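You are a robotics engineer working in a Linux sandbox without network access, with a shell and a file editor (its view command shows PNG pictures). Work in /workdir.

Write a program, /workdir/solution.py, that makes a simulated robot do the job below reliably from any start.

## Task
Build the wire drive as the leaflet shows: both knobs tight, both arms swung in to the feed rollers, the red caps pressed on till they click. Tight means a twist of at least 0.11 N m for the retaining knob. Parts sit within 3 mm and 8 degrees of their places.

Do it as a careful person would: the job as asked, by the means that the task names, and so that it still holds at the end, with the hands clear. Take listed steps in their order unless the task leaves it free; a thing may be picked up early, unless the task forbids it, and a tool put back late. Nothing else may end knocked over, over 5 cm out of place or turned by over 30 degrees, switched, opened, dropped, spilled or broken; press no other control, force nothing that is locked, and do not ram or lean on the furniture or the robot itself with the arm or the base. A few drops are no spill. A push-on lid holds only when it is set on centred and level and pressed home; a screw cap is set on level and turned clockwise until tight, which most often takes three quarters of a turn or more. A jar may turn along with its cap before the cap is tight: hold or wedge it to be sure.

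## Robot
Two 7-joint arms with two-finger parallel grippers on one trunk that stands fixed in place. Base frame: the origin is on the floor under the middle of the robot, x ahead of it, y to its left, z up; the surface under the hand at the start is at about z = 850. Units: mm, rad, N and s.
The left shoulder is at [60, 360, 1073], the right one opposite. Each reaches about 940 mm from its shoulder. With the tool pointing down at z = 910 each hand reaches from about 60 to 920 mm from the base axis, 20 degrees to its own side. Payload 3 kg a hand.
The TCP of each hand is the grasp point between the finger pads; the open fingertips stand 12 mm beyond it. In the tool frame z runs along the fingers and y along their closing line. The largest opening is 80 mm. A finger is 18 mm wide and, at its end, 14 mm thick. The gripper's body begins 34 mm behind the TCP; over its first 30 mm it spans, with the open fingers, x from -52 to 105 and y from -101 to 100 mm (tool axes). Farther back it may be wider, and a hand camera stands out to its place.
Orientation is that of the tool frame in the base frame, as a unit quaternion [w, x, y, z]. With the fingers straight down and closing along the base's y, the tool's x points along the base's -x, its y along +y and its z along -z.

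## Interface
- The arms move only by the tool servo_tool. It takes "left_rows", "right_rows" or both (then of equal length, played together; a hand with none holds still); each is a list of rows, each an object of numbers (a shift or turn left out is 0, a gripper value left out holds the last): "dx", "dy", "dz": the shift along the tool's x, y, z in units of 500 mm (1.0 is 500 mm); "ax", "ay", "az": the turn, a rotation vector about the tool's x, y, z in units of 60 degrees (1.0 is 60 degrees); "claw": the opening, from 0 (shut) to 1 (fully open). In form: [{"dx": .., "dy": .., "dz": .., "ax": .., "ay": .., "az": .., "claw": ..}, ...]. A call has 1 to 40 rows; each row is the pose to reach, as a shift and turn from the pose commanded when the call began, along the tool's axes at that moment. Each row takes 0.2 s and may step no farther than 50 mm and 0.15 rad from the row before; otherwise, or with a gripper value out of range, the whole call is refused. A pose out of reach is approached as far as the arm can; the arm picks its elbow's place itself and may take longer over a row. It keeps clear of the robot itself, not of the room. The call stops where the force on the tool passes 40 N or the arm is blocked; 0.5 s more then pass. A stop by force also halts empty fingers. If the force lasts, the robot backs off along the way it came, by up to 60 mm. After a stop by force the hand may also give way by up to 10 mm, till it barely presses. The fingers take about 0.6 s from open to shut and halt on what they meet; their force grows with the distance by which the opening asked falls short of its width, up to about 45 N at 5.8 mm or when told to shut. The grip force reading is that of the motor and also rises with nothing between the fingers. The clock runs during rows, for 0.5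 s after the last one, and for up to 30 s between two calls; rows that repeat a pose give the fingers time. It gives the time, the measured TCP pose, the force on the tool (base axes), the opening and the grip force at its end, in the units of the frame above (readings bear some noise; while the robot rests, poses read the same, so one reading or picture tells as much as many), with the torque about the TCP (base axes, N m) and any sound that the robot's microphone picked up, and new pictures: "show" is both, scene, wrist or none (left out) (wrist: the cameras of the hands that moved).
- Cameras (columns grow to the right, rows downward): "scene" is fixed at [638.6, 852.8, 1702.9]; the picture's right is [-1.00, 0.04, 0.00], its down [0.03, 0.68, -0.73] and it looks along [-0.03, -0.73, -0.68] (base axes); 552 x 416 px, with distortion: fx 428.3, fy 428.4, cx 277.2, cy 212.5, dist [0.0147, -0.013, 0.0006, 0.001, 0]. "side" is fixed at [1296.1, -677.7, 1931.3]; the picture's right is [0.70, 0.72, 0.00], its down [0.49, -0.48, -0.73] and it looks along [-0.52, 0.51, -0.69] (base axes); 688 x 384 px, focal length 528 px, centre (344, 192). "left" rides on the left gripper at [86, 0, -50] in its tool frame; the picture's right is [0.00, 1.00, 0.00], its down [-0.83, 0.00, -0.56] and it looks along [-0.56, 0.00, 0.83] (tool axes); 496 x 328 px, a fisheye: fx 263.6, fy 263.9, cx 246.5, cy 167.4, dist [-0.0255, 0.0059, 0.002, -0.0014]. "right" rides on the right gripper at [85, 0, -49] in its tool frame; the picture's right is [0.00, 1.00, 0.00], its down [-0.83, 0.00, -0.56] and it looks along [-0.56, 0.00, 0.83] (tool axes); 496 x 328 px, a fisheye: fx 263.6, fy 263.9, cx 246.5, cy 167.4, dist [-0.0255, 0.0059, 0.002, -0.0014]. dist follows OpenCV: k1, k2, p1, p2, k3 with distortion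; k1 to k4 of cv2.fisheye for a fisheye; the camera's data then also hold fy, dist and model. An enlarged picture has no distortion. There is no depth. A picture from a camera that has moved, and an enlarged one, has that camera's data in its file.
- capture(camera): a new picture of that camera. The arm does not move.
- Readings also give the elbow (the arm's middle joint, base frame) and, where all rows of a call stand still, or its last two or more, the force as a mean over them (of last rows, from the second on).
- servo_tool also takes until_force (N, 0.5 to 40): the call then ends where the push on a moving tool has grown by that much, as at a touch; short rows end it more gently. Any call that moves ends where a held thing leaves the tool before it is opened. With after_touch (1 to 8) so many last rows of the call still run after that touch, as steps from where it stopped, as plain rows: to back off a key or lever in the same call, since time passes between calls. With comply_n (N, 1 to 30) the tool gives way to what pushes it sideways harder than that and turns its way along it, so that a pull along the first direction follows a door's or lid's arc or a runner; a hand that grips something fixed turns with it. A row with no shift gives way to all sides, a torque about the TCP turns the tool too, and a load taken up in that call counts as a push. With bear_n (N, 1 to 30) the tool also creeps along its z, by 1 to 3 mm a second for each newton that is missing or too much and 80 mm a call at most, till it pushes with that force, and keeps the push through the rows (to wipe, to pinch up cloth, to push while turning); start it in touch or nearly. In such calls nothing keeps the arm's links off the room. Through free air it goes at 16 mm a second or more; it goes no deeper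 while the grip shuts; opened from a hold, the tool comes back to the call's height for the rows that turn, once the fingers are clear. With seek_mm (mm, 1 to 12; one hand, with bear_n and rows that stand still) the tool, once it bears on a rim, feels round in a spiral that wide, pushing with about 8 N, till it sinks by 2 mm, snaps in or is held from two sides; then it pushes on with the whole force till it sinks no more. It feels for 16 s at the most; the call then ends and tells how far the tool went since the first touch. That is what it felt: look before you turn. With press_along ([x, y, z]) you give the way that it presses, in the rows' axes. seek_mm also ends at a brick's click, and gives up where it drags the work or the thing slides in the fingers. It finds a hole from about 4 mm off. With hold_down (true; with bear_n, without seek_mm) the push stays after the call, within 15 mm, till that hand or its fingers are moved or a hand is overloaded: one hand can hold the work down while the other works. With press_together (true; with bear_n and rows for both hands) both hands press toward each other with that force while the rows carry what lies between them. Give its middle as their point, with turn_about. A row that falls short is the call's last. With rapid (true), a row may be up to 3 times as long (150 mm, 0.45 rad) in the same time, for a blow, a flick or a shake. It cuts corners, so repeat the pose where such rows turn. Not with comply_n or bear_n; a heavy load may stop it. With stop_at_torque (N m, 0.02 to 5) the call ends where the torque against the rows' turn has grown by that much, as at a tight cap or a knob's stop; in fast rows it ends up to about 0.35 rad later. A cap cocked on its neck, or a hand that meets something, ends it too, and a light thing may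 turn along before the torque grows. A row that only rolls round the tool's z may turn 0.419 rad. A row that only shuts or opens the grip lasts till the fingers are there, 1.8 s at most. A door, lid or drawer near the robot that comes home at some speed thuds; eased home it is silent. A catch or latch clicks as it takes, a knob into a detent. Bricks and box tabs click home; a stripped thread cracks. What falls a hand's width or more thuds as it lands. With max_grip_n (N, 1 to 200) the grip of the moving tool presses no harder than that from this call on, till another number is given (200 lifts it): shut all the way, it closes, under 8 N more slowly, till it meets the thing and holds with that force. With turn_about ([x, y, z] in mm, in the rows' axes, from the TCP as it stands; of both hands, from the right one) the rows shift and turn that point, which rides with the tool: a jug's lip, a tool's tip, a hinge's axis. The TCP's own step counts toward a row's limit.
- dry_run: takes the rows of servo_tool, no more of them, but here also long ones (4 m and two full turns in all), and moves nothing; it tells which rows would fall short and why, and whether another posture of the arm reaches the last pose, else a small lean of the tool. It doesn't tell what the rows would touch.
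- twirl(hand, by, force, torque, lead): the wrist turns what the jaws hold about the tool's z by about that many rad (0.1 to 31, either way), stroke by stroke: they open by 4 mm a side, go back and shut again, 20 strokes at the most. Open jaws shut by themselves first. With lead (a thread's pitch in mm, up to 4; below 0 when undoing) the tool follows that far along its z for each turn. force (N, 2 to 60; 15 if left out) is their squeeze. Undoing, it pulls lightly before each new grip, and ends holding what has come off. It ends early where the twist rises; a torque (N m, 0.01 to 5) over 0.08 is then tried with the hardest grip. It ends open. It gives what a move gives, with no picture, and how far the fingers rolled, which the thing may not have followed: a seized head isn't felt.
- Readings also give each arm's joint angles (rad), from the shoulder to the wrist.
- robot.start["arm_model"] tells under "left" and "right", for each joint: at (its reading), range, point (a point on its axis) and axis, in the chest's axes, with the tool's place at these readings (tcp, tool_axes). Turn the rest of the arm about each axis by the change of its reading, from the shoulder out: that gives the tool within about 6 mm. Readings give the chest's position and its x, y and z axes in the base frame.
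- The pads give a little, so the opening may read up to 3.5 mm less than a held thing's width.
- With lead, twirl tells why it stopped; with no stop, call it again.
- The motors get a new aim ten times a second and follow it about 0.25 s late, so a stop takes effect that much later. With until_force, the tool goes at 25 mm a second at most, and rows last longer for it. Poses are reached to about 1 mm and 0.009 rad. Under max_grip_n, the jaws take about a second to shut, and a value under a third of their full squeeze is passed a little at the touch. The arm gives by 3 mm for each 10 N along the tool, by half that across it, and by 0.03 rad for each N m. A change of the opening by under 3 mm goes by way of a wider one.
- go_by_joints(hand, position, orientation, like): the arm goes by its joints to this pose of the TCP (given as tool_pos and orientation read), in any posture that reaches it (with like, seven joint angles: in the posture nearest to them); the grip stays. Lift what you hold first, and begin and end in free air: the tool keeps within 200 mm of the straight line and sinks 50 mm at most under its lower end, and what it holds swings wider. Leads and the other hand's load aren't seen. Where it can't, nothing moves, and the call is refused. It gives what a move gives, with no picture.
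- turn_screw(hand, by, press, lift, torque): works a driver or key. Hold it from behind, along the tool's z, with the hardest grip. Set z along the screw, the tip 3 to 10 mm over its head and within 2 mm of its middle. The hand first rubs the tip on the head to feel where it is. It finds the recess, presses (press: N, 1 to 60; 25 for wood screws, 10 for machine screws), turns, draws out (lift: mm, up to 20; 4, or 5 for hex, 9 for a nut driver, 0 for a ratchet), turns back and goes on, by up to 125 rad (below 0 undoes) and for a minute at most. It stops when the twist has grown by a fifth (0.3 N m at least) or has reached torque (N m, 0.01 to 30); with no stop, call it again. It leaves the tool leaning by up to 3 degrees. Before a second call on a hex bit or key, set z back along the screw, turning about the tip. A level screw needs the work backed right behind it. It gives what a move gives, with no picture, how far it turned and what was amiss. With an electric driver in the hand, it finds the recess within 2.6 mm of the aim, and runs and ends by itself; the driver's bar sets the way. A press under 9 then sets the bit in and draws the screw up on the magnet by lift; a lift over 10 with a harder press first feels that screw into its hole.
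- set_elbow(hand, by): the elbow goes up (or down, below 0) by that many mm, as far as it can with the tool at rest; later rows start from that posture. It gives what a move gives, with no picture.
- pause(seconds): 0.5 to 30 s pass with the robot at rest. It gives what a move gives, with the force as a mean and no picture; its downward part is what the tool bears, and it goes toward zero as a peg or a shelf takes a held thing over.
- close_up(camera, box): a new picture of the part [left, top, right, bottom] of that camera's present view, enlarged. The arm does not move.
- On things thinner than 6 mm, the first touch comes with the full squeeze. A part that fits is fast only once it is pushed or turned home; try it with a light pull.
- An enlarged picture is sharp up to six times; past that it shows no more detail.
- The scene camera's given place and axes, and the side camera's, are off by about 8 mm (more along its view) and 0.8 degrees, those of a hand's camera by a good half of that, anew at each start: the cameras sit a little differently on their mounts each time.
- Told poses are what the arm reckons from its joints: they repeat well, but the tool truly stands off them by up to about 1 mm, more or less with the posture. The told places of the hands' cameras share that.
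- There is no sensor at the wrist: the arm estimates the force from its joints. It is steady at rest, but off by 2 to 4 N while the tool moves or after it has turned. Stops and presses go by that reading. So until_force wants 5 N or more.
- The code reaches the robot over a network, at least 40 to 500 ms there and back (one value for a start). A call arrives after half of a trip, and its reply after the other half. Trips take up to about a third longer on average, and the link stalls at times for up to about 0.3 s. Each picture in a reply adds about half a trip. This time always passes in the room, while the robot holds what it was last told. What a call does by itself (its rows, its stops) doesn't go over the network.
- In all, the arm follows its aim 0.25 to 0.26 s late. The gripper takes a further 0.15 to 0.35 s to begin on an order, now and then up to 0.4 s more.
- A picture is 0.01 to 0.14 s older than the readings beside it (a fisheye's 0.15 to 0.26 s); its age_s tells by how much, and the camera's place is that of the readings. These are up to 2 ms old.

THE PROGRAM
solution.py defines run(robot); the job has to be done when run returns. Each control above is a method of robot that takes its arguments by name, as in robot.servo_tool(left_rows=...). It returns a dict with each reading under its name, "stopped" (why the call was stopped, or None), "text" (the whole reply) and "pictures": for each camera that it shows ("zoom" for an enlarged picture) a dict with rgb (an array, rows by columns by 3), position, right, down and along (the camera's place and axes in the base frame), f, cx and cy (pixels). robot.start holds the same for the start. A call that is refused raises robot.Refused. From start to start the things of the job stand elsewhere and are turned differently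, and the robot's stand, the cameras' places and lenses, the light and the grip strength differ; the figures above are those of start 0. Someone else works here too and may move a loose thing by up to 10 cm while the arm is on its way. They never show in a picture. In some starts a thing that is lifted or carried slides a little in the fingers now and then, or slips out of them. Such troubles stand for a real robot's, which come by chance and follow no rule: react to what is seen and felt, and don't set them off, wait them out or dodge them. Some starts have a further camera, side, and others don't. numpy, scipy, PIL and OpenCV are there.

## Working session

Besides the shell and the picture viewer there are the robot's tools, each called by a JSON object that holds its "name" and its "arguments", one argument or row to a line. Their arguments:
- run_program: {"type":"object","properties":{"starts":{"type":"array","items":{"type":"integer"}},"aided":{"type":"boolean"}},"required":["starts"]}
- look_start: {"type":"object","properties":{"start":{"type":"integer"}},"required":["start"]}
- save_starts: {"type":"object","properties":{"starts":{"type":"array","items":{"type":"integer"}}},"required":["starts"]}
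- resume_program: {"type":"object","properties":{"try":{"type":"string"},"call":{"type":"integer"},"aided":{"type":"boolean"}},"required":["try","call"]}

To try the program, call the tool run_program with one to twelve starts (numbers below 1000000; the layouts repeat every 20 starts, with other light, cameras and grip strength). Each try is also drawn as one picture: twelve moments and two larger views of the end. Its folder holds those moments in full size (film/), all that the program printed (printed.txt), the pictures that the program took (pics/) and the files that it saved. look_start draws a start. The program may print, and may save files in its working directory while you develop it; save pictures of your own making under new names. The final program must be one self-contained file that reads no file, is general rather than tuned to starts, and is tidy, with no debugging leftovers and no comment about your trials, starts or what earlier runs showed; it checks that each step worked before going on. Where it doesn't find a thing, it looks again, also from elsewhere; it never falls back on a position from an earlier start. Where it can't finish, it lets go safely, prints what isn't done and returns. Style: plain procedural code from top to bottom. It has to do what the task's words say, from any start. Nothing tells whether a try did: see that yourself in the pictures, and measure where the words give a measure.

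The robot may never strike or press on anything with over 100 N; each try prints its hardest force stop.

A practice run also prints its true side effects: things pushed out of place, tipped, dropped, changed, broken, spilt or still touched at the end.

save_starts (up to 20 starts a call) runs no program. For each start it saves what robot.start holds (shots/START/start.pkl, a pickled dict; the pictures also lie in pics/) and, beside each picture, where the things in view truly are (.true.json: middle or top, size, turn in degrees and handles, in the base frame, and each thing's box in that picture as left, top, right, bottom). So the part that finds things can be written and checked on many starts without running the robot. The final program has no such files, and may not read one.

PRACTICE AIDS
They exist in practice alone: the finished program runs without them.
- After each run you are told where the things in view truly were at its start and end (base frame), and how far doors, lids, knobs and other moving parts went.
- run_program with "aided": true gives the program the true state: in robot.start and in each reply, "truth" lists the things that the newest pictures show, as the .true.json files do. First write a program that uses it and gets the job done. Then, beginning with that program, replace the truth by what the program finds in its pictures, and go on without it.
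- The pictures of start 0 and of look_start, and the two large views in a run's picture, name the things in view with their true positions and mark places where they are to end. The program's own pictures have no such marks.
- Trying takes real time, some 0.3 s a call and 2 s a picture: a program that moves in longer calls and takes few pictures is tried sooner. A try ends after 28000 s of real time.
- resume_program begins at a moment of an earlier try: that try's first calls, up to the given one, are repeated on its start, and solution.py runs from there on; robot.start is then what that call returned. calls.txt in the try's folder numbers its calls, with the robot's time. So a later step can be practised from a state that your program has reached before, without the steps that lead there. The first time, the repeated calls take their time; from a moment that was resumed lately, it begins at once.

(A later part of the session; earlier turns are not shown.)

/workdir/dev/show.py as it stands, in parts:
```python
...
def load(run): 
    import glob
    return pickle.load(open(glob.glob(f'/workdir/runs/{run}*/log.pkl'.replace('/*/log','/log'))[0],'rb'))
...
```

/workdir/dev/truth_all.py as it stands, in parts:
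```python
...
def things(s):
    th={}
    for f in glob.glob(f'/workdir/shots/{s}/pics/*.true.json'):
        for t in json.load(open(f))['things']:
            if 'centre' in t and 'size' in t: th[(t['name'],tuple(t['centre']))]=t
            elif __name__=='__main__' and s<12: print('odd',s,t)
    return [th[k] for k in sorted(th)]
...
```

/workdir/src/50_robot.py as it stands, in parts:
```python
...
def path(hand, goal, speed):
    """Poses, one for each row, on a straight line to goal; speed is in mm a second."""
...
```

```bash
cd /workdir && cat src/65_find.py src/70_grasp.py; cat dev/build.py dev/hooks.py dev/data.py dev/det.py
```

```text
# ---------------------------------------------------------------- finding the boards and the parts

def middle_of(part):
    return apply(part['T'], SHAPES[part['kind']]['middle'])


def tinted(rgb, colour):
    r, g, b = np.moveaxis(rgb.astype(np.float32), -1, 0)
    if colour == 'red':
        return (r > 1.4 * g + 10) & (r > 1.4 * b + 10)
    if colour == 'green':
        return (g > 1.12 * r + 6) & (g > 1.08 * b + 6)
    if colour == 'blue':
        return (b > 1.2 * r + 8) & (b > 1.05 * g + 4)
    if colour == 'brass':
        return (b < 0.92 * g - 4) & (r > 0.95 * g) & (r < 1.6 * g)
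    return np.ptp([r, g, b], axis=0) < 0.18 * g + 10


def colour_share(kind, T, pics):
    """How much of the part's main body has its colour in the pictures."""
    shape = SHAPES[kind]
    _, into, half = shape['solids'][0]
    points = apply(T @ inv(into), np.array(list(itertools.product((-0.55, 0, 0.55), repeat=3))) * half + [0, 0, 0.4 * half[2]])
    return np.mean([tinted(sample(pic['rgb'], project(pic, points)[0][None]), shape['colour']).mean() for pic in pics])


def ground():
    """What loose parts can lie on."""
    return [box([-900, -1500, -99], [900, 1500, 0], shifted(world['housing'], [0, 0, -PLATE_HEIGHT]))] + [
        solid for T in world['boards'] for solid in moved(BOARD['solids'], T)] + moved(HOUSING['solids'], world['housing'])


def at_rest(kind, T, solids, slack):
    """Whether a part could lie so: it sinks into nothing, and what it touches lies round its middle."""
    points = apply(T, SHAPES[kind]['edges'][::2, :3])
    gaps = distance(solids, points)
    feet = (points[gaps < slack] - apply(T, SHAPES[kind]['middle'])) @ np.array([rz(a)[0] for a in range(0, 360, 45)]).T
    return gaps.min() > -slack and len(feet) > 0 and feet.max(0).min() > -slack


def resting_poses(kind, spot, half):
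    """Groups of poses in which a part may lie with its middle near a spot: flat on each level, and leaning on edges."""
    shape, table = SHAPES[kind], table_level()
    reach = np.abs(shape['edges'][:, :3] - shape['middle']).max() + half
    levels, outward = [table], []
    for T, size, level in [(T, BOARD_SIZE[:2] / 2, T[2, 3] + BOARD_SIZE[2]) for T in world['boards']] + [
            (world['housing'], PLATE_SIZE / 2, table + PLATE_HEIGHT)]:
        place = apply(inv(T), spot)[:2]
        beyond = np.abs(place) - size
        if beyond.max() < half:
            levels = [level] + levels * bool(beyond.max() > -half)
        if beyond.max() < reach and T is not world['housing']:
            ways = [T[:3, i] * np.sign(place[i]) for i in (0, 1) if beyond[i] > -reach + 10]
            outward += ways + ([unit(ways[0] + ways[1])] if len(ways) == 2 else [])
    groups = [(rest['axes'], level) for level in levels for rest in shape['rests']]
    for way in outward:
        leans = [rot(np.radians(a) * np.cross([0, 0, 1], way)) for a in ((14, 23, 32, 41, 50) if is_round(kind) else (14, 28))]
        groups += [([lean @ axes for lean in leans for axes in rest['axes']], table) for rest in shape['rests'] if rest['leans']]
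    for turns, level in groups:
        poses = np.tile(np.eye(4), (len(turns), 1, 1))
        poses[:, :3, :3] = turns
        poses[:, :2, 3] = -(poses[:, :2, :3] @ shape['middle'])
        poses[:, 2, 3] = level - spot[2] - lowest(shape['solids'], poses)
        yield poses


def guesses(view, kind, spot, half):
    """Rough poses of a part near a spot that its edges and colour in a view speak for, as (merit, pose)."""
    shape, found = SHAPES[kind], []
    u, v = project(view, spot)[0].astype(int)
    n = int((half + (45 if kind == 'arm' else 10)) * view['f'] / (view['cam'][2, 3] - spot[2]))
    if tinted(view['rgb'][max(v - n, 0):v + n:4, max(u - n, 0):u + n:4], shape['colour']).sum() > 20:
        solids = near(ground(), spot, half + 90)
        for poses in resting_poses(kind, spot, half):
            found += [(score, T) for score, T in scan(view, shape, poses, spot, half, 2)
                      if score > 5 and colour_share(kind, T, [view]) > 0.4 and at_rest(kind, T, solids, 6)]
    return found


def showing(pics, point, count):
    """The pictures that have a point nearest their middle."""
    off = [np.abs(project(pic, point)[0] - pic['mid']).max() / pic['mid'][0] for pic in pics]
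    return [pics[i] for i in np.argsort(off)[:count] if off[i] < max(0.9, min(off) + 0.01)]


def clash(a, b):
    return norm(middle_of(a) - middle_of(b)) < 100 and min(
        distance(solids_of(p), apply(q['T'], np.vstack([SHAPES[q['kind']]['edges'][::5, :3] * 0.9, SHAPES[q['kind']]['middle']]))).min()
        for p, q in ((a, b), (b, a))) < -2


def judge(shape, T, pics, reach):
    """A pose's merit and the share of its edges found, where each picture may be a little off by itself."""
    rates = []
    for pic in pics:
        along = pic['cam'][:3, 2]
        weight = np.diag([0.3] * 3 + [1e6] * 3)
        weight[:3, :3] += 10 * np.outer(along, along)
        eased = fit(shape, T, [pic], [1.8, 1.2, 0.8, reach], (T, weight))
        rates.append(rate(shape, eased, [pic], reach))
    share, length = np.array(rates).T
    return float(np.mean((share - 0.2) * length)), float(share.mean())


def discount_known(pic):
    """The picture, with the edges of the boards and the housing's plate set aside, and faint ones on bright ground."""
    known = np.zeros(pic['rgb'].shape[:2], np.uint8)
    rims = [(T, BOARD_SIZE[:2] / 2, z) for T in world['boards'] for z in (15.5, 0)] + [(world['housing'], PLATE_SIZE / 2, -0.5)]
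    for T, (x, y), z in rims:
        corners = apply(T, [[-x, -y, z], [x, -y, z], [x, y, z], [-x, y, z]])
        for a, b in zip(corners, np.roll(corners, 1, 0)):
            pixels, depth = project(pic, np.linspace(a, b, 30))
            if depth.max() > 100 and (z != 0 or np.cross(b - a, pic['cam'][:3, 3] - a)[2] > 0):
                width = 2.6 * pic['f'] / norm(pic['point'] - pic['cam'][:3, 3])
                cv2.polylines(known, [pixels[depth > 100].round().astype(np.int32)], False, 1, round(width))
    return dict(pic, known=known, cache={})


def detect(pics, kinds):
    """The parts of these kinds that pictures of the table show, the surest first."""
    pics = [discount_known(pic) for pic in pics]
    rough = {kind: [] for kind in kinds}
    for pic in pics:
        middle, n = pic['point'], max(round(pic['radius'] / 45), 1)
        view = from_above(pic, middle, 1.15 * pic['radius'], 1.2)
        for x, y, kind in itertools.product(np.arange(n) - (n - 1) / 2, np.arange(n) - (n - 1) / 2, kinds):
            rough[kind] += guesses(view, kind, middle + [60 * x, 60 * y, 0], 33)
    parts = []
    for kind in kinds:
        shape, spots = SHAPES[kind], []
        rough[kind].sort(key=lambda guess: -guess[0])
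        for _, T in rough[kind]:
            place = apply(T, shape['middle'])
            group = next((group for spot, group in spots if norm(spot[:2] - place[:2]) < 14), None)
            if group is not None:
                group.append(T)
            elif len(spots) < 7:
                spots.append((place, [T]))
        for place, group in spots:
            seen = showing(pics, place, 2)
            fits = [refine(shape, T, seen[:1], np.diag([0, 0, 3, 300, 300, 0]), 2, 0.5) for T in group[:4]]
            (score, share), T = max(((judge(shape, T, seen, 0.5), T) for T in fits), key=lambda fit: fit[0])
            bot.setdefault('dbg2',[]).append((kind,place,score,share,colour_share(kind,T,seen),at_rest(kind,T,ground(),5),angle(T[:3,2],[0,0,1])))
            if share > 0.25 and colour_share(kind, T, seen) > 0.4 and at_rest(kind, T, ground(), 5):
                parts.append(dict(kind=kind, T=T, share=share, merit=score))
    bot['dbg']=(rough,parts)
    kept = []
    for part in sorted(parts, key=lambda part: -part['merit']):
        if not any(clash(part, other) for other in kept + world['fitted']):
            kept.append(part)
    return kept


def find_board(pic):
    spot = pic['point'] - [0, 0, BOARD_SIZE[2]]
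    poses = np.array([frame(axes=rz(yaw)) for yaw in range(-90, 90, 2)])
    fits = [fit(BOARD, T, [pic], [6, 4, 3, 2, 1.5], (T, np.diag([0, 0, 1e3, 1e8, 1e8, 0])))
            for _, T in scan(from_above(pic, pic['point'], 300, 3), BOARD, poses, spot, 130, 3)]
    T = max(fits, key=lambda T: merit(BOARD, T, [pic], 1.5))
    return T, merit(BOARD, T, [pic], 1.5)
# ---------------------------------------------------------------- picking up

def is_round(kind):
    return SHAPES[kind]['period'] < 90


def measure_held(hand, part, expected):
    """The pose of the held part in the tool's frame, from the hand's own camera."""
    shape, here = SHAPES[part['kind']], tool(hand)
    T = here @ expected
    span = apply(T, shape['edges'][:, :3])
    middle = (span.min(0) + span.max(0)) / 2
    pic = zoom(hand, middle, np.linalg.norm(span - middle, axis=1).max() + 4)
    return held_pose(shape, pic, expected)


def held_pose(shape, pic, expected):
    here = pic['tool']
    axes = np.kron(np.eye(2), here[:3, :3])
    weight = axes @ np.diag([0.1, 1, 0.1, 3000, 100, 20]) @ axes.T
    starts = [here @ frame([x, 0, z], ry(pitch)) @ expected for x in (-3, -1.5, 0, 1.5, 3) for z in (-3, -1.5, 0, 1.5, 3) for pitch in (-6, 0, 6)]
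    T = refine(shape, starts, [pic], weight, 1.2, 4, 0.3)
    return inv(here) @ T, rate(shape, T, [pic], 0.35)[0]


def pick(hand, part, G, width):
    goal = part['T'] @ G
    travel(hand, backed(goal, 35), min(width + 14, 80))
    go(hand, backed(goal, 12), 80)
    feel(hand, goal, 8, speed=25)
    grip(hand, 0)
    if abs(gap(hand) - width + 1.5) > 3.5:
        raise Trouble(f'the {part["kind"]} is not in the fingers')
    go(hand, shifted(tool(hand), [0, 0, 45]), 90)
import sys,glob,pickle,base64,numpy as np
args=[a for a in sys.argv[1:] if not a.startswith('@')]
parts=sorted(glob.glob('/workdir/src/[0-9]*.py'))+['/workdir/dev/'+a for a in args]
s=''.join(open(p).read() for p in parts).rstrip()+'\n'
for a in sys.argv[1:]:
    if a.startswith('@'):
        S=pickle.load(open(f'/workdir/runs/{a[1:]}/log.pkl','rb'))[-1]; S.setdefault('calls',43); S.pop('things')
        S['start']={'arm_model':S['start']['arm_model'],'pictures':{h:dict(S['start']['pictures'][h],rgb=np.zeros((328,496,0))) for h in('left','right')}}
        s+=f"STATE={base64.b64encode(pickle.dumps(S))!r}\n"; print('calls',S['calls'])
compile(s,'solution.py','exec'); open('/workdir/solution.py','w').write(s); print(len(s.splitlines()),'lines')
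# ---- development hooks (not part of the final program)
import pickle, time, traceback
LOG=[]; TRUTH=[]; T0=time.time()
np.set_printoptions(precision=2,suppress=True,linewidth=200)
_call=call
def call(name,**k):
    r=_call(name,**k)
    for t in r.get('truth') or []:
        if 'size' in t and 'centre' in t and not any(u['name']==t['name'] and norm(np.subtract(u['centre'],t['centre']))<3 for u in TRUTH): TRUTH.append(t)
    bot['truth']=r.get('truth'); bot['calls']=bot.get('calls',0)+1
    return r
_zoom=zoom
def zoom(hand,point,radius,*a,**k):
    p=_zoom(hand,point,radius,*a,**k); p.update(tag=bot.get('tag',''),truth=bot['truth'],hand=hand,gap=gap(hand),point=np.array(point),radius=radius,call=bot['calls'])
    LOG.append(p); return p
_mosaic=mosaic
def mosaic(hand,point,radius):
    p=_mosaic(hand,point,radius); p['truth']=[t for q in LOG[-4:] for t in q['truth'] or []]; del LOG[-4:]; LOG.append(p); return p
def save(**more):
    pickle.dump([{k:({} if k=='cache' else v) for k,v in p.items()} for p in LOG]+[dict(things=TRUTH,start=bot['robot'].start,mount=bot['mount'],world=world,calls=bot['calls'],reading={k:v for k,v in bot['reading'].items() if k!='pictures'},tag='end',**more)],open('log.pkl','wb'))
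def restore(robot):
    import base64
    S=pickle.loads(base64.b64decode(STATE)); first=robot.start
    robot.start=dict(S['start'],**{k:v for k,v in first.items() if k not in('pictures',)})
    bot.update(robot=robot,reading=first if 'left_tool_pos' in first else S['reading'],lens=S['start']['pictures'],mount=S['mount'],calls=S['calls'],truth=None); world.update(S['world'])
exec(open('/workdir/dev/lib.py').read())
np.set_printoptions(precision=2,suppress=True,linewidth=200)
NAMES={'inlet wire guide':'inlet guide','middle wire guide':'middle guide','drive pinion':'pinion','gear wheel':'gear','feed roller':'roller','retaining knob':'knob','pressure arm':'arm','pivot cap':'cap'}
STARTS=[61,66,68,69,70,71,73]
def setup(run):
    L=load(run if '_' in str(run) else f'0??_start{run}/'); E=L[-1]; world.update(E['world']); world.update(boards=[],loose=[],fitted=[]); bot.update(mount=E['mount'])
    th={}
    for p in L[:-1]:
        if p['tag'] in('A','B'):
            for t in p['truth']:
                if 'size' in t and 'centre' in t and (t['name'] in NAMES or 'board' in t['name']): th[(t['name'],tuple(np.round(np.array(t['centre'])/4)))]=t
    return L[:-1],list(th.values())
exec(open('/workdir/dev/data.py').read())
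cv2.setNumThreads(1)
def centre(part):
    k=part['kind']; return apply(part['T'],{'inlet guide':[9,0,15],'middle guide':[0,0,15],'arm':[29.5,0,12],'pinion':[0,0,10],'knob':[0,0,9]}.get(k,SHAPES[k]['middle']))
def one(s):
    L,th=setup(s); t0=time.time(); out=f'== {s} '
    A=[p for p in L if p['tag']=='A']
    for p in L:
        if p['tag']=='wide':
            T,m=find_board(p); T2=fit(BOARD,T,[q for q in A if q['hand']==p['hand']],[2,1.5,1,1],(T,np.diag([0,0,1e3,1e8,1e8,0])))
            world['boards'].append(T2); t=min((t for t in th if 'board' in t['name']),key=lambda t:norm(t['centre']-T[:3,3]))
            out+=f"board {m:.0f} {T2[:2,3]-t['centre'][:2]} {wrap(heading(T2[:3,0])-t['yaw'],180):.1f} "
    bot['dbg2']=[]; parts=detect(A,list(SHAPES)); out+=f'{time.time()-t0:.0f}s\n'; used=[]
    for t in th:
        if t['name'] not in NAMES: continue
        k=NAMES[t['name']]; c=[q for q in parts if q['kind']==k and norm(centre(q)-t['centre'])<15]
        if not c:
            R,P=bot['dbg']; g=[(i,round(m),round(angle(T[:3,2],[0,0,1]))) for i,(m,T) in enumerate(R[k]) if norm(centre(dict(kind=k,T=T))[:2]-t['centre'][:2])<10][:4]
            out+=f"  MISSED {k} {t['centre']} {t['tilt']} guesses {g} fits {[(q[0],np.round(q[2:],2)) for q in bot['dbg2'] if norm(q[1]-t['centre'])<18]}\n"; continue
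        q=c[0]; used.append(id(q)); e=centre(q)-t['centre']; tilt=angle(q['T'][:3,2],[0,0,1])
        if norm(e)>2.5 or abs(tilt-t['tilt'])>7 or q['merit']<40: out+=f"  {k} e{e} tilt {tilt:.0f}/{t['tilt']} share {q['share']:.2f} merit {q['merit']:.0f}\n"
    out+='  false: '+'; '.join(f"{q['kind']} {q['share']:.2f} {q['merit']:.0f} {middle_of(q).round()} t{angle(q['T'][:3,2],[0,0,1]):.0f}" for q in parts if id(q) not in used and q['merit']>18)
    out+='\n  least: '+' '.join(f"{k[:3]} {min([q['merit'] for q in parts if id(q) in used and q['kind']==k]+[999]):.0f}" for k in SHAPES)
    pickle.dump((parts,world['boards']),open(f'/tmp/det{s}.pkl','wb'))
    return out
if __name__=='__main__':
    from multiprocessing import Pool
    for o in Pool(2).imap(one,[int(a) for a in sys.argv[1:]] or STARTS): print(o,flush=True)
```

```bash
cd /workdir; cat dev/lib.py dev/show.py dev/dbg.py dev/t_survey2.py; cat dev/t_phys7.py
```

```text
import sys,glob,pickle,time
import numpy as np, cv2
from scipy.spatial.transform import Rotation
from scipy.optimize import least_squares
from scipy import ndimage
for _f in sorted(glob.glob('/workdir/src/[0-9]*.py')): exec(compile(open(_f).read(),_f,'exec'))
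sys.path.insert(0,'/workdir/dev')
from show import load,sheet
def mkpic(p,delta=np.eye(4)):
    M=Rotation.from_matrix(np.array([p['right'],p['down'],p['along']]).T).as_matrix()
    told=frame(p['position'],M)
    return dict(rgb=p['rgb'],told=told,cam=told@delta,f=p['f'],mid=np.array([p['cx'],p['cy']])-0.5,cache={},screens=[],hand=p.get('hand'))
def draw(pic,items,reach=0.5,scale=1,edges='edges'):
    im=cv2.resize(pic['rgb'],None,fx=scale,fy=scale,interpolation=cv2.INTER_CUBIC) if scale!=1 else pic['rgb'].copy()
    for shape,T in items:
        pts,across,miss,good,w=match(shape,T,pic,reach,edges)
        for u,g in zip(project(pic,pts)[0],good):
            u=(u+.5)*scale-.5
            cv2.circle(im,(int(round(u[0]*8)),int(round(u[1]*8))),8,(0,255,0) if g>.5 else (255,0,255),-1,cv2.LINE_AA,3)
    return im
import pickle,sys,numpy as np,cv2
def load(run): 
    import glob
    return pickle.load(open(glob.glob(f'/workdir/runs/{run}*/log.pkl'.replace('/*/log','/log'))[0],'rb'))
def sheet(ims,cols,out='/workdir/m.png',scale=1.0,labels=None):
    ims=[cv2.resize(i,None,fx=scale,fy=scale,interpolation=cv2.INTER_AREA if scale<1 else cv2.INTER_CUBIC) if scale!=1 else i for i in ims]
    h=max(i.shape[0] for i in ims); w=max(i.shape[1] for i in ims); rows=(len(ims)+cols-1)//cols
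    W=np.zeros((h*rows,w*cols,3),np.uint8)
    for k,i in enumerate(ims):
        if i.ndim==2: i=np.dstack([i]*3)
        y,x=h*(k//cols),w*(k%cols); W[y:y+i.shape[0],x:x+i.shape[1]]=i
        cv2.putText(W,str(labels[k] if labels else k),(x+3,y+14),0,0.45,(255,255,0),1,cv2.LINE_AA)
    cv2.imwrite(out,W[:,:,::-1])
if __name__=='__main__':
    L=load(sys.argv[1]); idx=eval(sys.argv[2]) if sys.argv[2]!='all' else range(len(L))
    sheet([L[i]['rgb'] for i in idx],int(sys.argv[3]),scale=float(sys.argv[4]) if len(sys.argv)>4 else 1,labels=[f"{i} {L[i]['tag']}" for i in idx])
exec(open('/workdir/dev/data.py').read())
ims=[];lab=[]
for s,kind,c in eval(sys.argv[1]):
    L,th=setup(s); world['boards']=pickle.load(open(f'/tmp/det{s}.pkl','rb'))[1]
    A=[discount_known(p) for p in L if p['tag']=='A']; c=np.array(c,float); sh=SHAPES[kind]
    seen=showing(A,c,1); pic=seen[0]; view=from_above(pic,pic['point'],150,1.2); spot=np.r_[c[:2],pic['point'][2]]; G=[]
    for poses in resting_poses(kind,spot,33):
        for sc,T in scan(view,sh,poses,spot,33,2):
            if norm(apply(T,sh['middle'])[:2]-c[:2])<14:
                F=refine(sh,T,seen,np.diag([0,0,3,300,300,0]),2,.5); G.append((sc,T,F,merit(sh,F,seen)))
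                print(s,kind,round(sc),apply(T,sh['middle'])-c,round(angle(T[:3,2],[0,0,1])),round(colour_share(kind,T,[view]),2),at_rest(kind,T,ground(),6),'->',apply(F,sh['middle'])-c,round(angle(F[:3,2],[0,0,1])),np.round(rate(sh,F,seen),2))
    _,T,F,_=max(G,key=lambda g:g[3])
    p=pic; u=project(p,c)[0].astype(int); 
    for it,e in (([],'edges'),([(sh,T)],'edges'),([(sh,F)],'edges')):
        im=np.pad(draw(p,it,.5,2,e),((220,220),(220,220),(0,0))); ims.append(im[2*u[1]:2*u[1]+440,2*u[0]:2*u[0]+440])
    g=gradients(p,1.4); g=g[...,0]+g[...,2]; g=(255*g/(g+1)).astype(np.uint8); g=np.pad(cv2.resize(g,None,fx=2,fy=2),220); ims.append(g[2*u[1]:2*u[1]+440,2*u[0]:2*u[0]+440])
sheet(ims,4,scale=.8)
NAMES={'inlet wire guide':'inlet guide','middle wire guide':'middle guide','drive pinion':'pinion','gear wheel':'gear','feed roller':'roller','retaining knob':'knob','pressure arm':'arm','pivot cap':'cap'}
def run(robot):
    connect(robot); rng=np.random.default_rng(1)
    try:
        bot['tag']='first'; find_housing()
        bot['tag']='H'
        for h in SIDE: calibrate(h)
        H=world['housing']
        for h in ('right','left'):
            s=SIDE[h]
            bot['tag']='wide'; look(h,apply(H,[0,305*s,-34]),230,380)
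            bot['tag']='A'; n=len(LOG)
            for x,y in [(-125,410),(55,410),(55,250),(-125,250),(-125,85),(55,85)]:
                try: look(h,apply(H,[x,y*s,-36]),130,300,0,18)
                except Trouble as e: print(x,y,e)
            th={(t['name'],tuple(np.round(np.array(t['centre'])/4))):t for p in LOG[n:] for t in p['truth'] if t['name'] in NAMES and (t['centre'][1]-H[1,3])*s>0}
            for t in sorted(th.values(),key=lambda t:t['centre'][1]):
                bot['tag']='C '+NAMES[t['name']]; c=np.array(t['centre'])+rng.uniform(-2,2,3)
                for turn in (0,-90):
                    try: look(h,c,62 if 'arm' in t['name'] else 45,190,turn,12)
                    except Trouble as e: print(t['name'],e)
    except Exception: traceback.print_exc()
    save()
NAMES={'inlet wire guide':'inlet guide','middle wire guide':'middle guide','drive pinion':'pinion','gear wheel':'gear','feed roller':'roller','retaining knob':'knob','pressure arm':'arm','pivot cap':'cap'}
def truth_part(t):
    k=NAMES[t['name']]; R=rz(t['yaw']); c=np.array([{'inlet guide':9,'arm':29.5}.get(k,0),0,t['size'][2]/2])
    return dict(kind=k,T=frame(np.array(t['centre'])-R@c,R))
def seen(kind,p):
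    c=[truth_part(t) for t in bot['truth'] if NAMES.get(t['name'])==kind]
    return min(c,key=lambda q:norm(q['T'][:3,3]-p))
def show(T): return f"{T[:3,3]} rv {np.degrees(rotvec(T[:3,:3]))}"
def say(r,h): print('   ',str(r['stopped'])[:30],'|',tool(h)[:3,3],force(h),r[h+'_moment'],gap(h),r[h+'_gripper_force'],[l for l in r['text'].split('\n') if not l.startswith(('left','right','chest','time','stopped in'))])
def fetch(h,kind,p,yaws):
    park(OTHER[h]); p=np.array(p,float); bot['tag']=kind
    az=bearing(h,p)
    travel(h,aimed(h,p,190,az,15),80); zoom(h,p,120); part=seen(kind,p); p=part['T'][:3,3]
    pics=[]
    for y in (0,-90):
        go(h,aimed(h,p,190,az+y,15)); pics.append(zoom(h,p,75 if kind=='arm' else 40))
    part=seen(kind,p); sh=SHAPES[kind]
    T=refine(sh,[part['T']],pics,np.diag([.01,.01,30,1e6,1e6,1]),3)
    print(kind,'truth',part['T'][:3,3],'fit',T[:3,3],angle(T[:3,2],[0,0,1]),rate(sh,T,pics))
    part['T']=frame(T[:3,3],swing(T[:3,2],[0,0,1])@T[:3,:3])
    sol=obstacles()+[s for t in bot['truth'] if t['name'] in NAMES for q in [truth_part(t)] if norm(q['T'][:3,3]-p)>8 for s in solids_of(q)]
    w=sh['holds'][0]['width']; best=[]
    for y in yaws:
        G=frame([0,0,sh['tips']+TIP],rz(y)@DOWN); g=part['T']@G
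        if solve(h,g) is not None: best.append((min(room_for(g,w+14,sol),1.5)+.001*room_for(backed(g,8),w+14,sol),y,G))
    _,y,G=max(best,key=lambda b:b[0])
    pick(h,part,G,w); P,r=measure_held(h,part,inv(G)); print('  gap',gap(h),'held',show(G@P),r)
    return part,P
def put(h,part,P,site,top,yaws):
    kind=part['kind']; sh=SHAPES[kind]; sol=obstacles(); best=[]
    for y in yaws:
        g=world['housing']@site@frame(axes=rz(y))@inv(P)
        if solve(h,g) is not None: best.append((min(room_for(g,gap(h)+7,sol),1.2)-.001*abs(wrap(heading(-g[:3,0])-bearing(h,g[:3,3])+45)),y))
    site=site@frame(axes=rz(max(best)[1])); up=top-site[2,3]
    travel(h,shifted(world['housing']@site@inv(P),[0,0,up+30]))
    P2,r=measure_held(h,part,P); print('  again',show(inv(P)@P2),r); P=P2
    pic=zoom(h,apply(world['housing'],site[:3,3]+[0,0,up]),75); pic['screens']+=solids_of(dict(kind=kind,T=tool(h)@P))+[s for q in world['fitted'] for s in solids_of(q)]
    H=fit(HOUSING,world['housing'],[pic],[2,1.5,1,.7,.5,.5],(world['housing'],np.diag([1,1,1e4,1e8,1e8,1e4])))
    print('  site moved',(H@site)[:3,3]-(world['housing']@site)[:3,3],rate(HOUSING,H,[pic]))
    world['housing']=shifted(world['housing'],(H@site)[:3,3]-(world['housing']@site)[:3,3]); H=world['housing']
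    goal=frame((H@site)[:3,3],(world['housing']@site)[:3,:3])@inv(P)
    settle(h,shifted(goal,[0,0,up+3]))
    r=play(h,path(h,shifted(goal,[0,0,-3]),18),until_force=7); say(r,h); print('  short',tool(h)[:3,3]-goal[:3,3],r['text'][-100:])
    world['fitted'].append(dict(kind=kind,T=world['housing']@site)); return goal
def off(h):
    say(grip(h,gap(h)+9),h); go(h,shifted(tool(h),[0,0,50]),100); zoom(h,world['fitted'][-1]['T'][:3,3],50)
ALL=range(0,360,15)


def tr(h,name):
    zoom(h,tool(h)[:3,3],40); print('      ',[{k:v for k,v in t.items() if k!='box'} for t in bot['truth'] if name in t['name'] and norm(np.subtract(t['centre'],tool(h)[:3,3]))<50])

def run(robot):
    restore(robot)
    try:
        h='right'; grip(h,36); go(h,shifted(tool(h),[0,0,90]),100)
        for h,p,s in (('left',[509,222,874],1),('right',[615,-140,858],-1)):
            part,P=fetch(h,'cap',p,ALL); goal=put(h,part,P,frame([42,82*s,22]),31,ALL); print('calls',bot['calls'])
            r={'text':''}
            if tool(h)[2,3]-goal[2,3]>7.5:
                t=bot['reading']['time_s']; r=play(h,[tool(h)]*2,bear_n=10,seek_mm=3); say(r,h); print('  short',tool(h)[:3,3]-goal[:3,3],r['time_s']-t)
            for f in (8,15,25,35):
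                if 'click' in r['text']: break
                r=play(h,path(h,shifted(tool(h),[0,0,-12]),10),until_force=f); say(r,h); print('  short',tool(h)[:3,3]-goal[:3,3])
            print(r['text']); print([k for k in r]); tr(h,'cap')
            off(h)
    except Exception: traceback.print_exc()
    save()
```

View /workdir/start0/pics/000_scene.png

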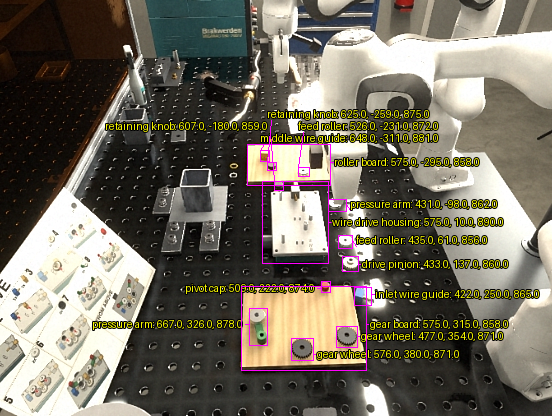

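```bash
cd /workdir && cat dev/truth_all.py; ls shots | head -30; ls runs | wc -l; du -sh runs; df -h . | tail -1; python3 - <<'E'
import json,glob
for s in range(20):
    th={}
    for f in glob.glob(f'/workdir/shots/{s}/pics/*.true.json')+glob.glob(f'/workdir/shots/{s}/*.true.json'):
        J=json.load(open(f)); J=J['things'] if isinstance(J,dict) and 'things' in J else J
        for t in J:
            if 'centre' in t and 'size' in t: th[(t['name'],tuple(round(c/4) for c in t['centre']))]=t
    H=[t for t in th.values() if 'housing' in t['name']][0]['centre']
    print(s,'H',[round(H[0]-13),round(H[1]+7)],' '.join(f"{t['name'].split()[0][:3] if 'knob' not in t['name'] else 'kno'}({t['centre'][0]-H[0]+13:.0f},{t['centre'][1]-H[1]-7:.0f},{t['centre'][2]-850:.0f}{',t%d'%t['tilt'] if t.get('tilt',0)>3 else ''})" for t in sorted(th.values(),key=lambda t:t['name']) if 'housing' not in t['name'] and 'board' not in t['name']))
E
```

```text
import json,glob
def things(s):
    th={}
    for f in glob.glob(f'/workdir/shots/{s}/pics/*.true.json'):
        for t in json.load(open(f))['things']:
            if 'centre' in t and 'size' in t: th[(t['name'],tuple(t['centre']))]=t
            elif __name__=='__main__' and s<12: print('odd',s,t)
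    return [th[k] for k in sorted(th)]
if __name__=='__main__':
  for s in range(20):
    T=things(s)
    print(s,len(T),' | '.join(f"{t['name'][:13]} {t['centre']} y{t['yaw']:.0f} t{t['tilt']}".replace('.0','') for t in T if t.get('tilt') or 'housing' in t['name']))
  import numpy as np
  P=np.array([t['centre'] for s in range(20) for t in things(s) if max(t['size'])<90 and 'fixture' not in t['name']])
  print(P.min(0),P.max(0))
0
1
10
11
12
13
14
15
16
17
18
19
2
3
4
5
6
7
8
9
42
1.9G	runs
/dev/vda        252G  3.4G   78G   5% /
0 H [562, 17] dri(-129,120,10) fee(-127,44,6) fee(-36,-248,22) gea(-85,337,21) gea(14,363,21) inl(-140,233,15) mid(86,-328,31) piv(-53,205,24) piv(53,-157,8) pre(105,309,28) pre(-131,-115,12) kno(45,-197,9) kno(63,-276,25)
1 H [562, -83] dri(-90,402,19,t37) fee(-111,-76,6) fee(37,-413,22) gea(-129,102,5) gea(-111,311,18,t44) inl(-28,390,31) knu(238,33,9) mid(19,-175,15) piv(49,156,8) piv(-118,-340,10,t88) pre(76,386,28) pre(103,-328,28) kno(-16,-347,25) kno(12,-283,25)
2 H [612, -33] dri(-117,289,20,t51) fee(34,-393,22) fee(-23,-210,22) gea(-25,167,5) gea(-130,19,5) inl(92,298,31) mid(-23,-432,15) piv(104,221,24) piv(-49,-161,8) pre(-92,195,27,t31) pre(9,-300,28) kno(-104,-91,9) kno(-83,-212,25)
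3 H [612, 17] dri(88,334,26) fee(-62,-323,22) fee(-6,-392,22) gea(-5,175,5) gea(100,225,21) inl(-104,144,15) mid(-121,-159,15) piv(-145,172,8,t180) piv(-43,-274,24) pre(-3,432,21,t15) pre(96,-279,28) kno(99,-170,9) kno(-67,-449,9,t180)Traceback (most recent call last):
  File "<stdin>", line 8, in <module>
IndexError: list index out of range
```

```bash
cd /workdir && python3 - <<'E'
import json,glob,sys
sys.path.insert(0,'dev')
from truth_all import things
for s in range(20):
    th=things(s)
    B=[t for t in th if 'board' in t['name']]
    Hs=[t for t in th if 'housing' in t['name']]
    H=Hs[0]['centre'] if Hs else [0,0,0]
    print(s,'H',[round(H[0]-13),round(H[1]+7)],'B',[(round(b['centre'][0]-H[0]+13),round(b['centre'][1]-H[1]-7),round(b['yaw'])) for b in B],' '.join(f"{t['name'].split()[0][:3] if 'knob' not in t['name'] else 'kno'}({t['centre'][0]-H[0]+13:.0f},{t['centre'][1]-H[1]-7:.0f},{t['centre'][2]-850:.0f}{',t%d'%t['tilt'] if t.get('tilt',0)>3 else ''})" for t in sorted(th,key=lambda t:t['name']) if 'housing' not in t['name'] and 'board' not in t['name'] and 'knu' not in t['name'] and 'fixt' not in t['name']))
E
```

```text
0 H [562, 17] B [(13, 298, -90), (13, -312, -90)] dri(-129,120,10) fee(-127,44,6) fee(-36,-248,22) gea(-85,337,21) gea(14,363,21) inl(-140,233,15) mid(86,-328,31) piv(-53,205,24) piv(53,-157,8) pre(-131,-115,12) pre(105,309,28) kno(45,-197,9) kno(63,-276,25)
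1 H [562, -83] B [(27, 319, -74)] dri(-90,402,19,t37) fee(-111,-76,6) fee(37,-413,22) gea(-129,102,5) gea(-111,311,18,t44) inl(-28,390,31) mid(19,-175,15) piv(-118,-340,10,t88) piv(49,156,8) pre(76,386,28) pre(103,-328,28) kno(-16,-347,25) kno(12,-283,25)
2 H [612, -33] B [(21, 310, -85), (-31, -299, -91)] dri(-117,289,20,t51) fee(-23,-210,22) fee(34,-393,22) gea(-130,19,5) gea(-25,167,5) inl(92,298,31) mid(-23,-432,15) piv(-49,-161,8) piv(104,221,24) pre(-92,195,27,t31) pre(9,-300,28) kno(-104,-91,9) kno(-83,-212,25)
3 H [612, 17] B [(16, 306, -89), (9, -315, -93)] dri(88,334,26) fee(-62,-323,22) fee(-6,-392,22) gea(-5,175,5) gea(100,225,21) inl(-104,144,15) mid(-121,-159,15) piv(-145,172,8,t180) piv(-43,-274,24) pre(-3,432,21,t15) pre(96,-279,28) kno(-67,-449,9,t180) kno(99,-170,9)
4 H [-13, 7] B [(621, 361, -87), (596, -252, -89)] dri(534,258,26) fee(585,-243,22) fee(607,-374,6) gea(502,475,13,t23) gea(627,290,21) hol(855,-66,56) inl(575,454,31) mid(492,-115,15) piv(473,189,8) piv(671,-286,24) pre(457,-283,25,t25) pre(658,405,28) kno(451,-199,12,t43) kno(671,-117,9)
5 H [662, 17] B [(13, 298, -90), (26, -316, -91)] dri(-34,176,10) fee(-28,-330,22) fee(-19,-170,6) gea(-123,262,17,t42) gea(-98,421,5) inl(22,264,31) mid(-97,-70,15) piv(23,179,8) piv(93,-162,8) pre(65,-356,28) pre(108,318,28) kno(-158,-381,9,t180) kno(74,-460,9,t180)
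6 H [662, 17] B [(14, 322, -86), (13, -312, -90)] dri(-119,-16,10) fee(-113,-164,6) fee(-19,-426,15,t31) gea(-100,209,19,t49) gea(106,310,21) inl(-126,128,15) mid(-159,-257,13,t90) piv(63,-331,24) piv(106,215,8) pre(-28,381,28) pre(-1,-257,28) kno(-49,-178,9) kno(50,-456,9,t180)
7 H [612, 17] B [(3, 292, -94), (38, -338, -91)] dri(47,168,10) fee(-100,-347,17,t45) fee(-87,-277,22) gea(-83,271,21) gea(67,398,15,t32) inl(-165,415,19,t90) mid(-35,-325,31) piv(-101,169,8,t180) piv(66,-396,24) pre(95,286,28) pre(101,-326,28) kno(30,-317,25) kno(108,-188,9)
8 H [662, 67] B [(41, 289, -89), (13, -312, -90)] dri(-84,163,10) fee(-85,-213,22) fee(-19,-419,17,t46) gea(-12,183,18,t43) gea(58,210,21) inl(-74,318,31) mid(51,-179,15) piv(-113,-362,24) piv(26,416,8) pre(7,304,28) pre(96,-277,28) kno(-127,-429,14,t90) kno(60,-429,9)
9 H [662, -33] B [(13, 298, -90), (13, -312, -90)] dri(59,383,26) fee(-111,-74,6) fee(11,-328,22) gea(-132,377,14,t27) gea(-39,371,21) inl(-108,317,31) mid(-24,-451,13,t90) piv(-164,-367,8,t180) piv(97,281,24) pre(-44,172,12) pre(64,-242,28) kno(-127,-428,9) kno(-52,-174,9)
10 H [662, -33] B [(-31, 300, -79), (22, -319, -95)] dri(-65,180,20,t41) fee(-109,-60,6) fee(-7,-435,14,t28) gea(-126,370,21) gea(-29,420,13,t25) inl(-2,301,31) mid(-31,-341,31) piv(3,223,24) piv(98,-190,8,t180) pre(45,355,28) pre(88,-318,28) kno(-78,-376,25) kno(38,-236,25)
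11 H [-13, 7] B [] dri(623,87,10) fee(566,-388,22) fee(718,-465,22) gea(568,8,5) gea(713,332,5) inl(668,77,13,t90) mid(785,-538,8,t90) piv(677,-350,24) piv(684,232,24) pre(684,181,28) pre(749,-284,20,t26) kno(533,-479,14,t90) kno(557,-230,9)
12 H [662, 117] B [(13, 298, -90), (13, -312, -90)] dri(50,173,10) fee(-115,-64,6) fee(-102,-206,18,t53) gea(-82,406,16,t37) gea(43,420,5) inl(-18,191,18,t9) mid(-22,-443,8,t90) piv(77,-366,24) piv(107,200,24) pre(11,297,28) pre(98,-294,28) kno(-61,-292,25) kno(42,-167,9,t180)
13 H [612, 17] B [(-14, 292, -81), (13, -312, -90)] dri(-129,93,10) fee(-12,-168,6) fee(35,-351,22) gea(-26,294,21) gea(57,195,17,t39) inl(-42,226,31) mid(47,-249,31) piv(-133,395,10,t90) piv(42,-165,8) pre(53,371,28) pre(108,-440,21,t15) kno(-128,-82,9) kno(45,-463,9,t180)
14 H [662, -83] B [(13, 298, -90), (13, -312, -90)] dri(-86,322,26) fee(32,-184,6) fee(37,-306,22) gea(-67,404,17,t41) gea(1,171,5) inl(62,167,15) mid(-128,-192,15) piv(-28,240,24) piv(37,-368,24) pre(39,427,21,t14) pre(98,-272,28) kno(-51,-279,25) kno(-22,-179,9)
15 H [-13, 7] B [(638, 358, -90), (638, -252, -90)] dri(575,342,26) fee(609,-365,15,t33) fee(728,-218,22) gea(492,400,14,t26) gea(617,468,15,t33) inl(662,218,15) mid(504,-26,15) piv(681,-290,24) piv(707,265,24) pre(662,332,28) pre(720,-134,14,t13) kno(522,-174,25) kno(530,-413,9,t180)
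16 H [562, 17] B [(10, 299, -89), (7, -298, -95)] dri(73,328,26) fee(-108,-239,22) fee(-46,-174,14,t27) gea(-21,333,21) gea(-10,203,21) inl(22,425,13,t90) mid(-119,-28,15) piv(-162,243,8,t180) piv(2,-430,8) pre(-1,-273,28) pre(82,238,28) kno(-108,-100,9) kno(-57,-377,25)
17 H [-13, 7] B [(588, 308, -90), (588, -302, -90)] dri(461,231,26) fee(602,-352,22) fee(667,-180,6) gea(471,160,5) gea(599,398,21) inl(540,295,31) mid(569,-204,31) piv(627,-262,24) piv(630,186,8) pre(499,-389,28) pre(669,326,28) kno(470,-31,9) kno(683,-283,25) ste(543,-547,3)
18 H [662, -33] B [(13, 298, -90), (1, -311, -90)] dri(4,299,26) fee(-40,-368,22) fee(50,-236,22) gea(-23,403,18,t43) gea(57,179,13,t24) inl(-162,283,19,t90) mid(100,-175,15) piv(-111,165,8) piv(77,-433,8) pre(-105,-217,28) pre(82,340,28) kno(-34,-431,9) kno(16,-174,9)
19 H [562, 67] B [(13, 298, -90), (13, -312, -90)] dri(-26,201,26) fee(-59,-300,22) fee(29,-250,22) gea(-13,307,21) gea(56,403,18,t47) inl(-90,393,31) mid(25,-378,31) piv(-128,189,8) piv(-23,-431,8) pre(101,183,21,t30) pre(106,-310,28) kno(-113,-369,25) kno(56,-182,9)
```

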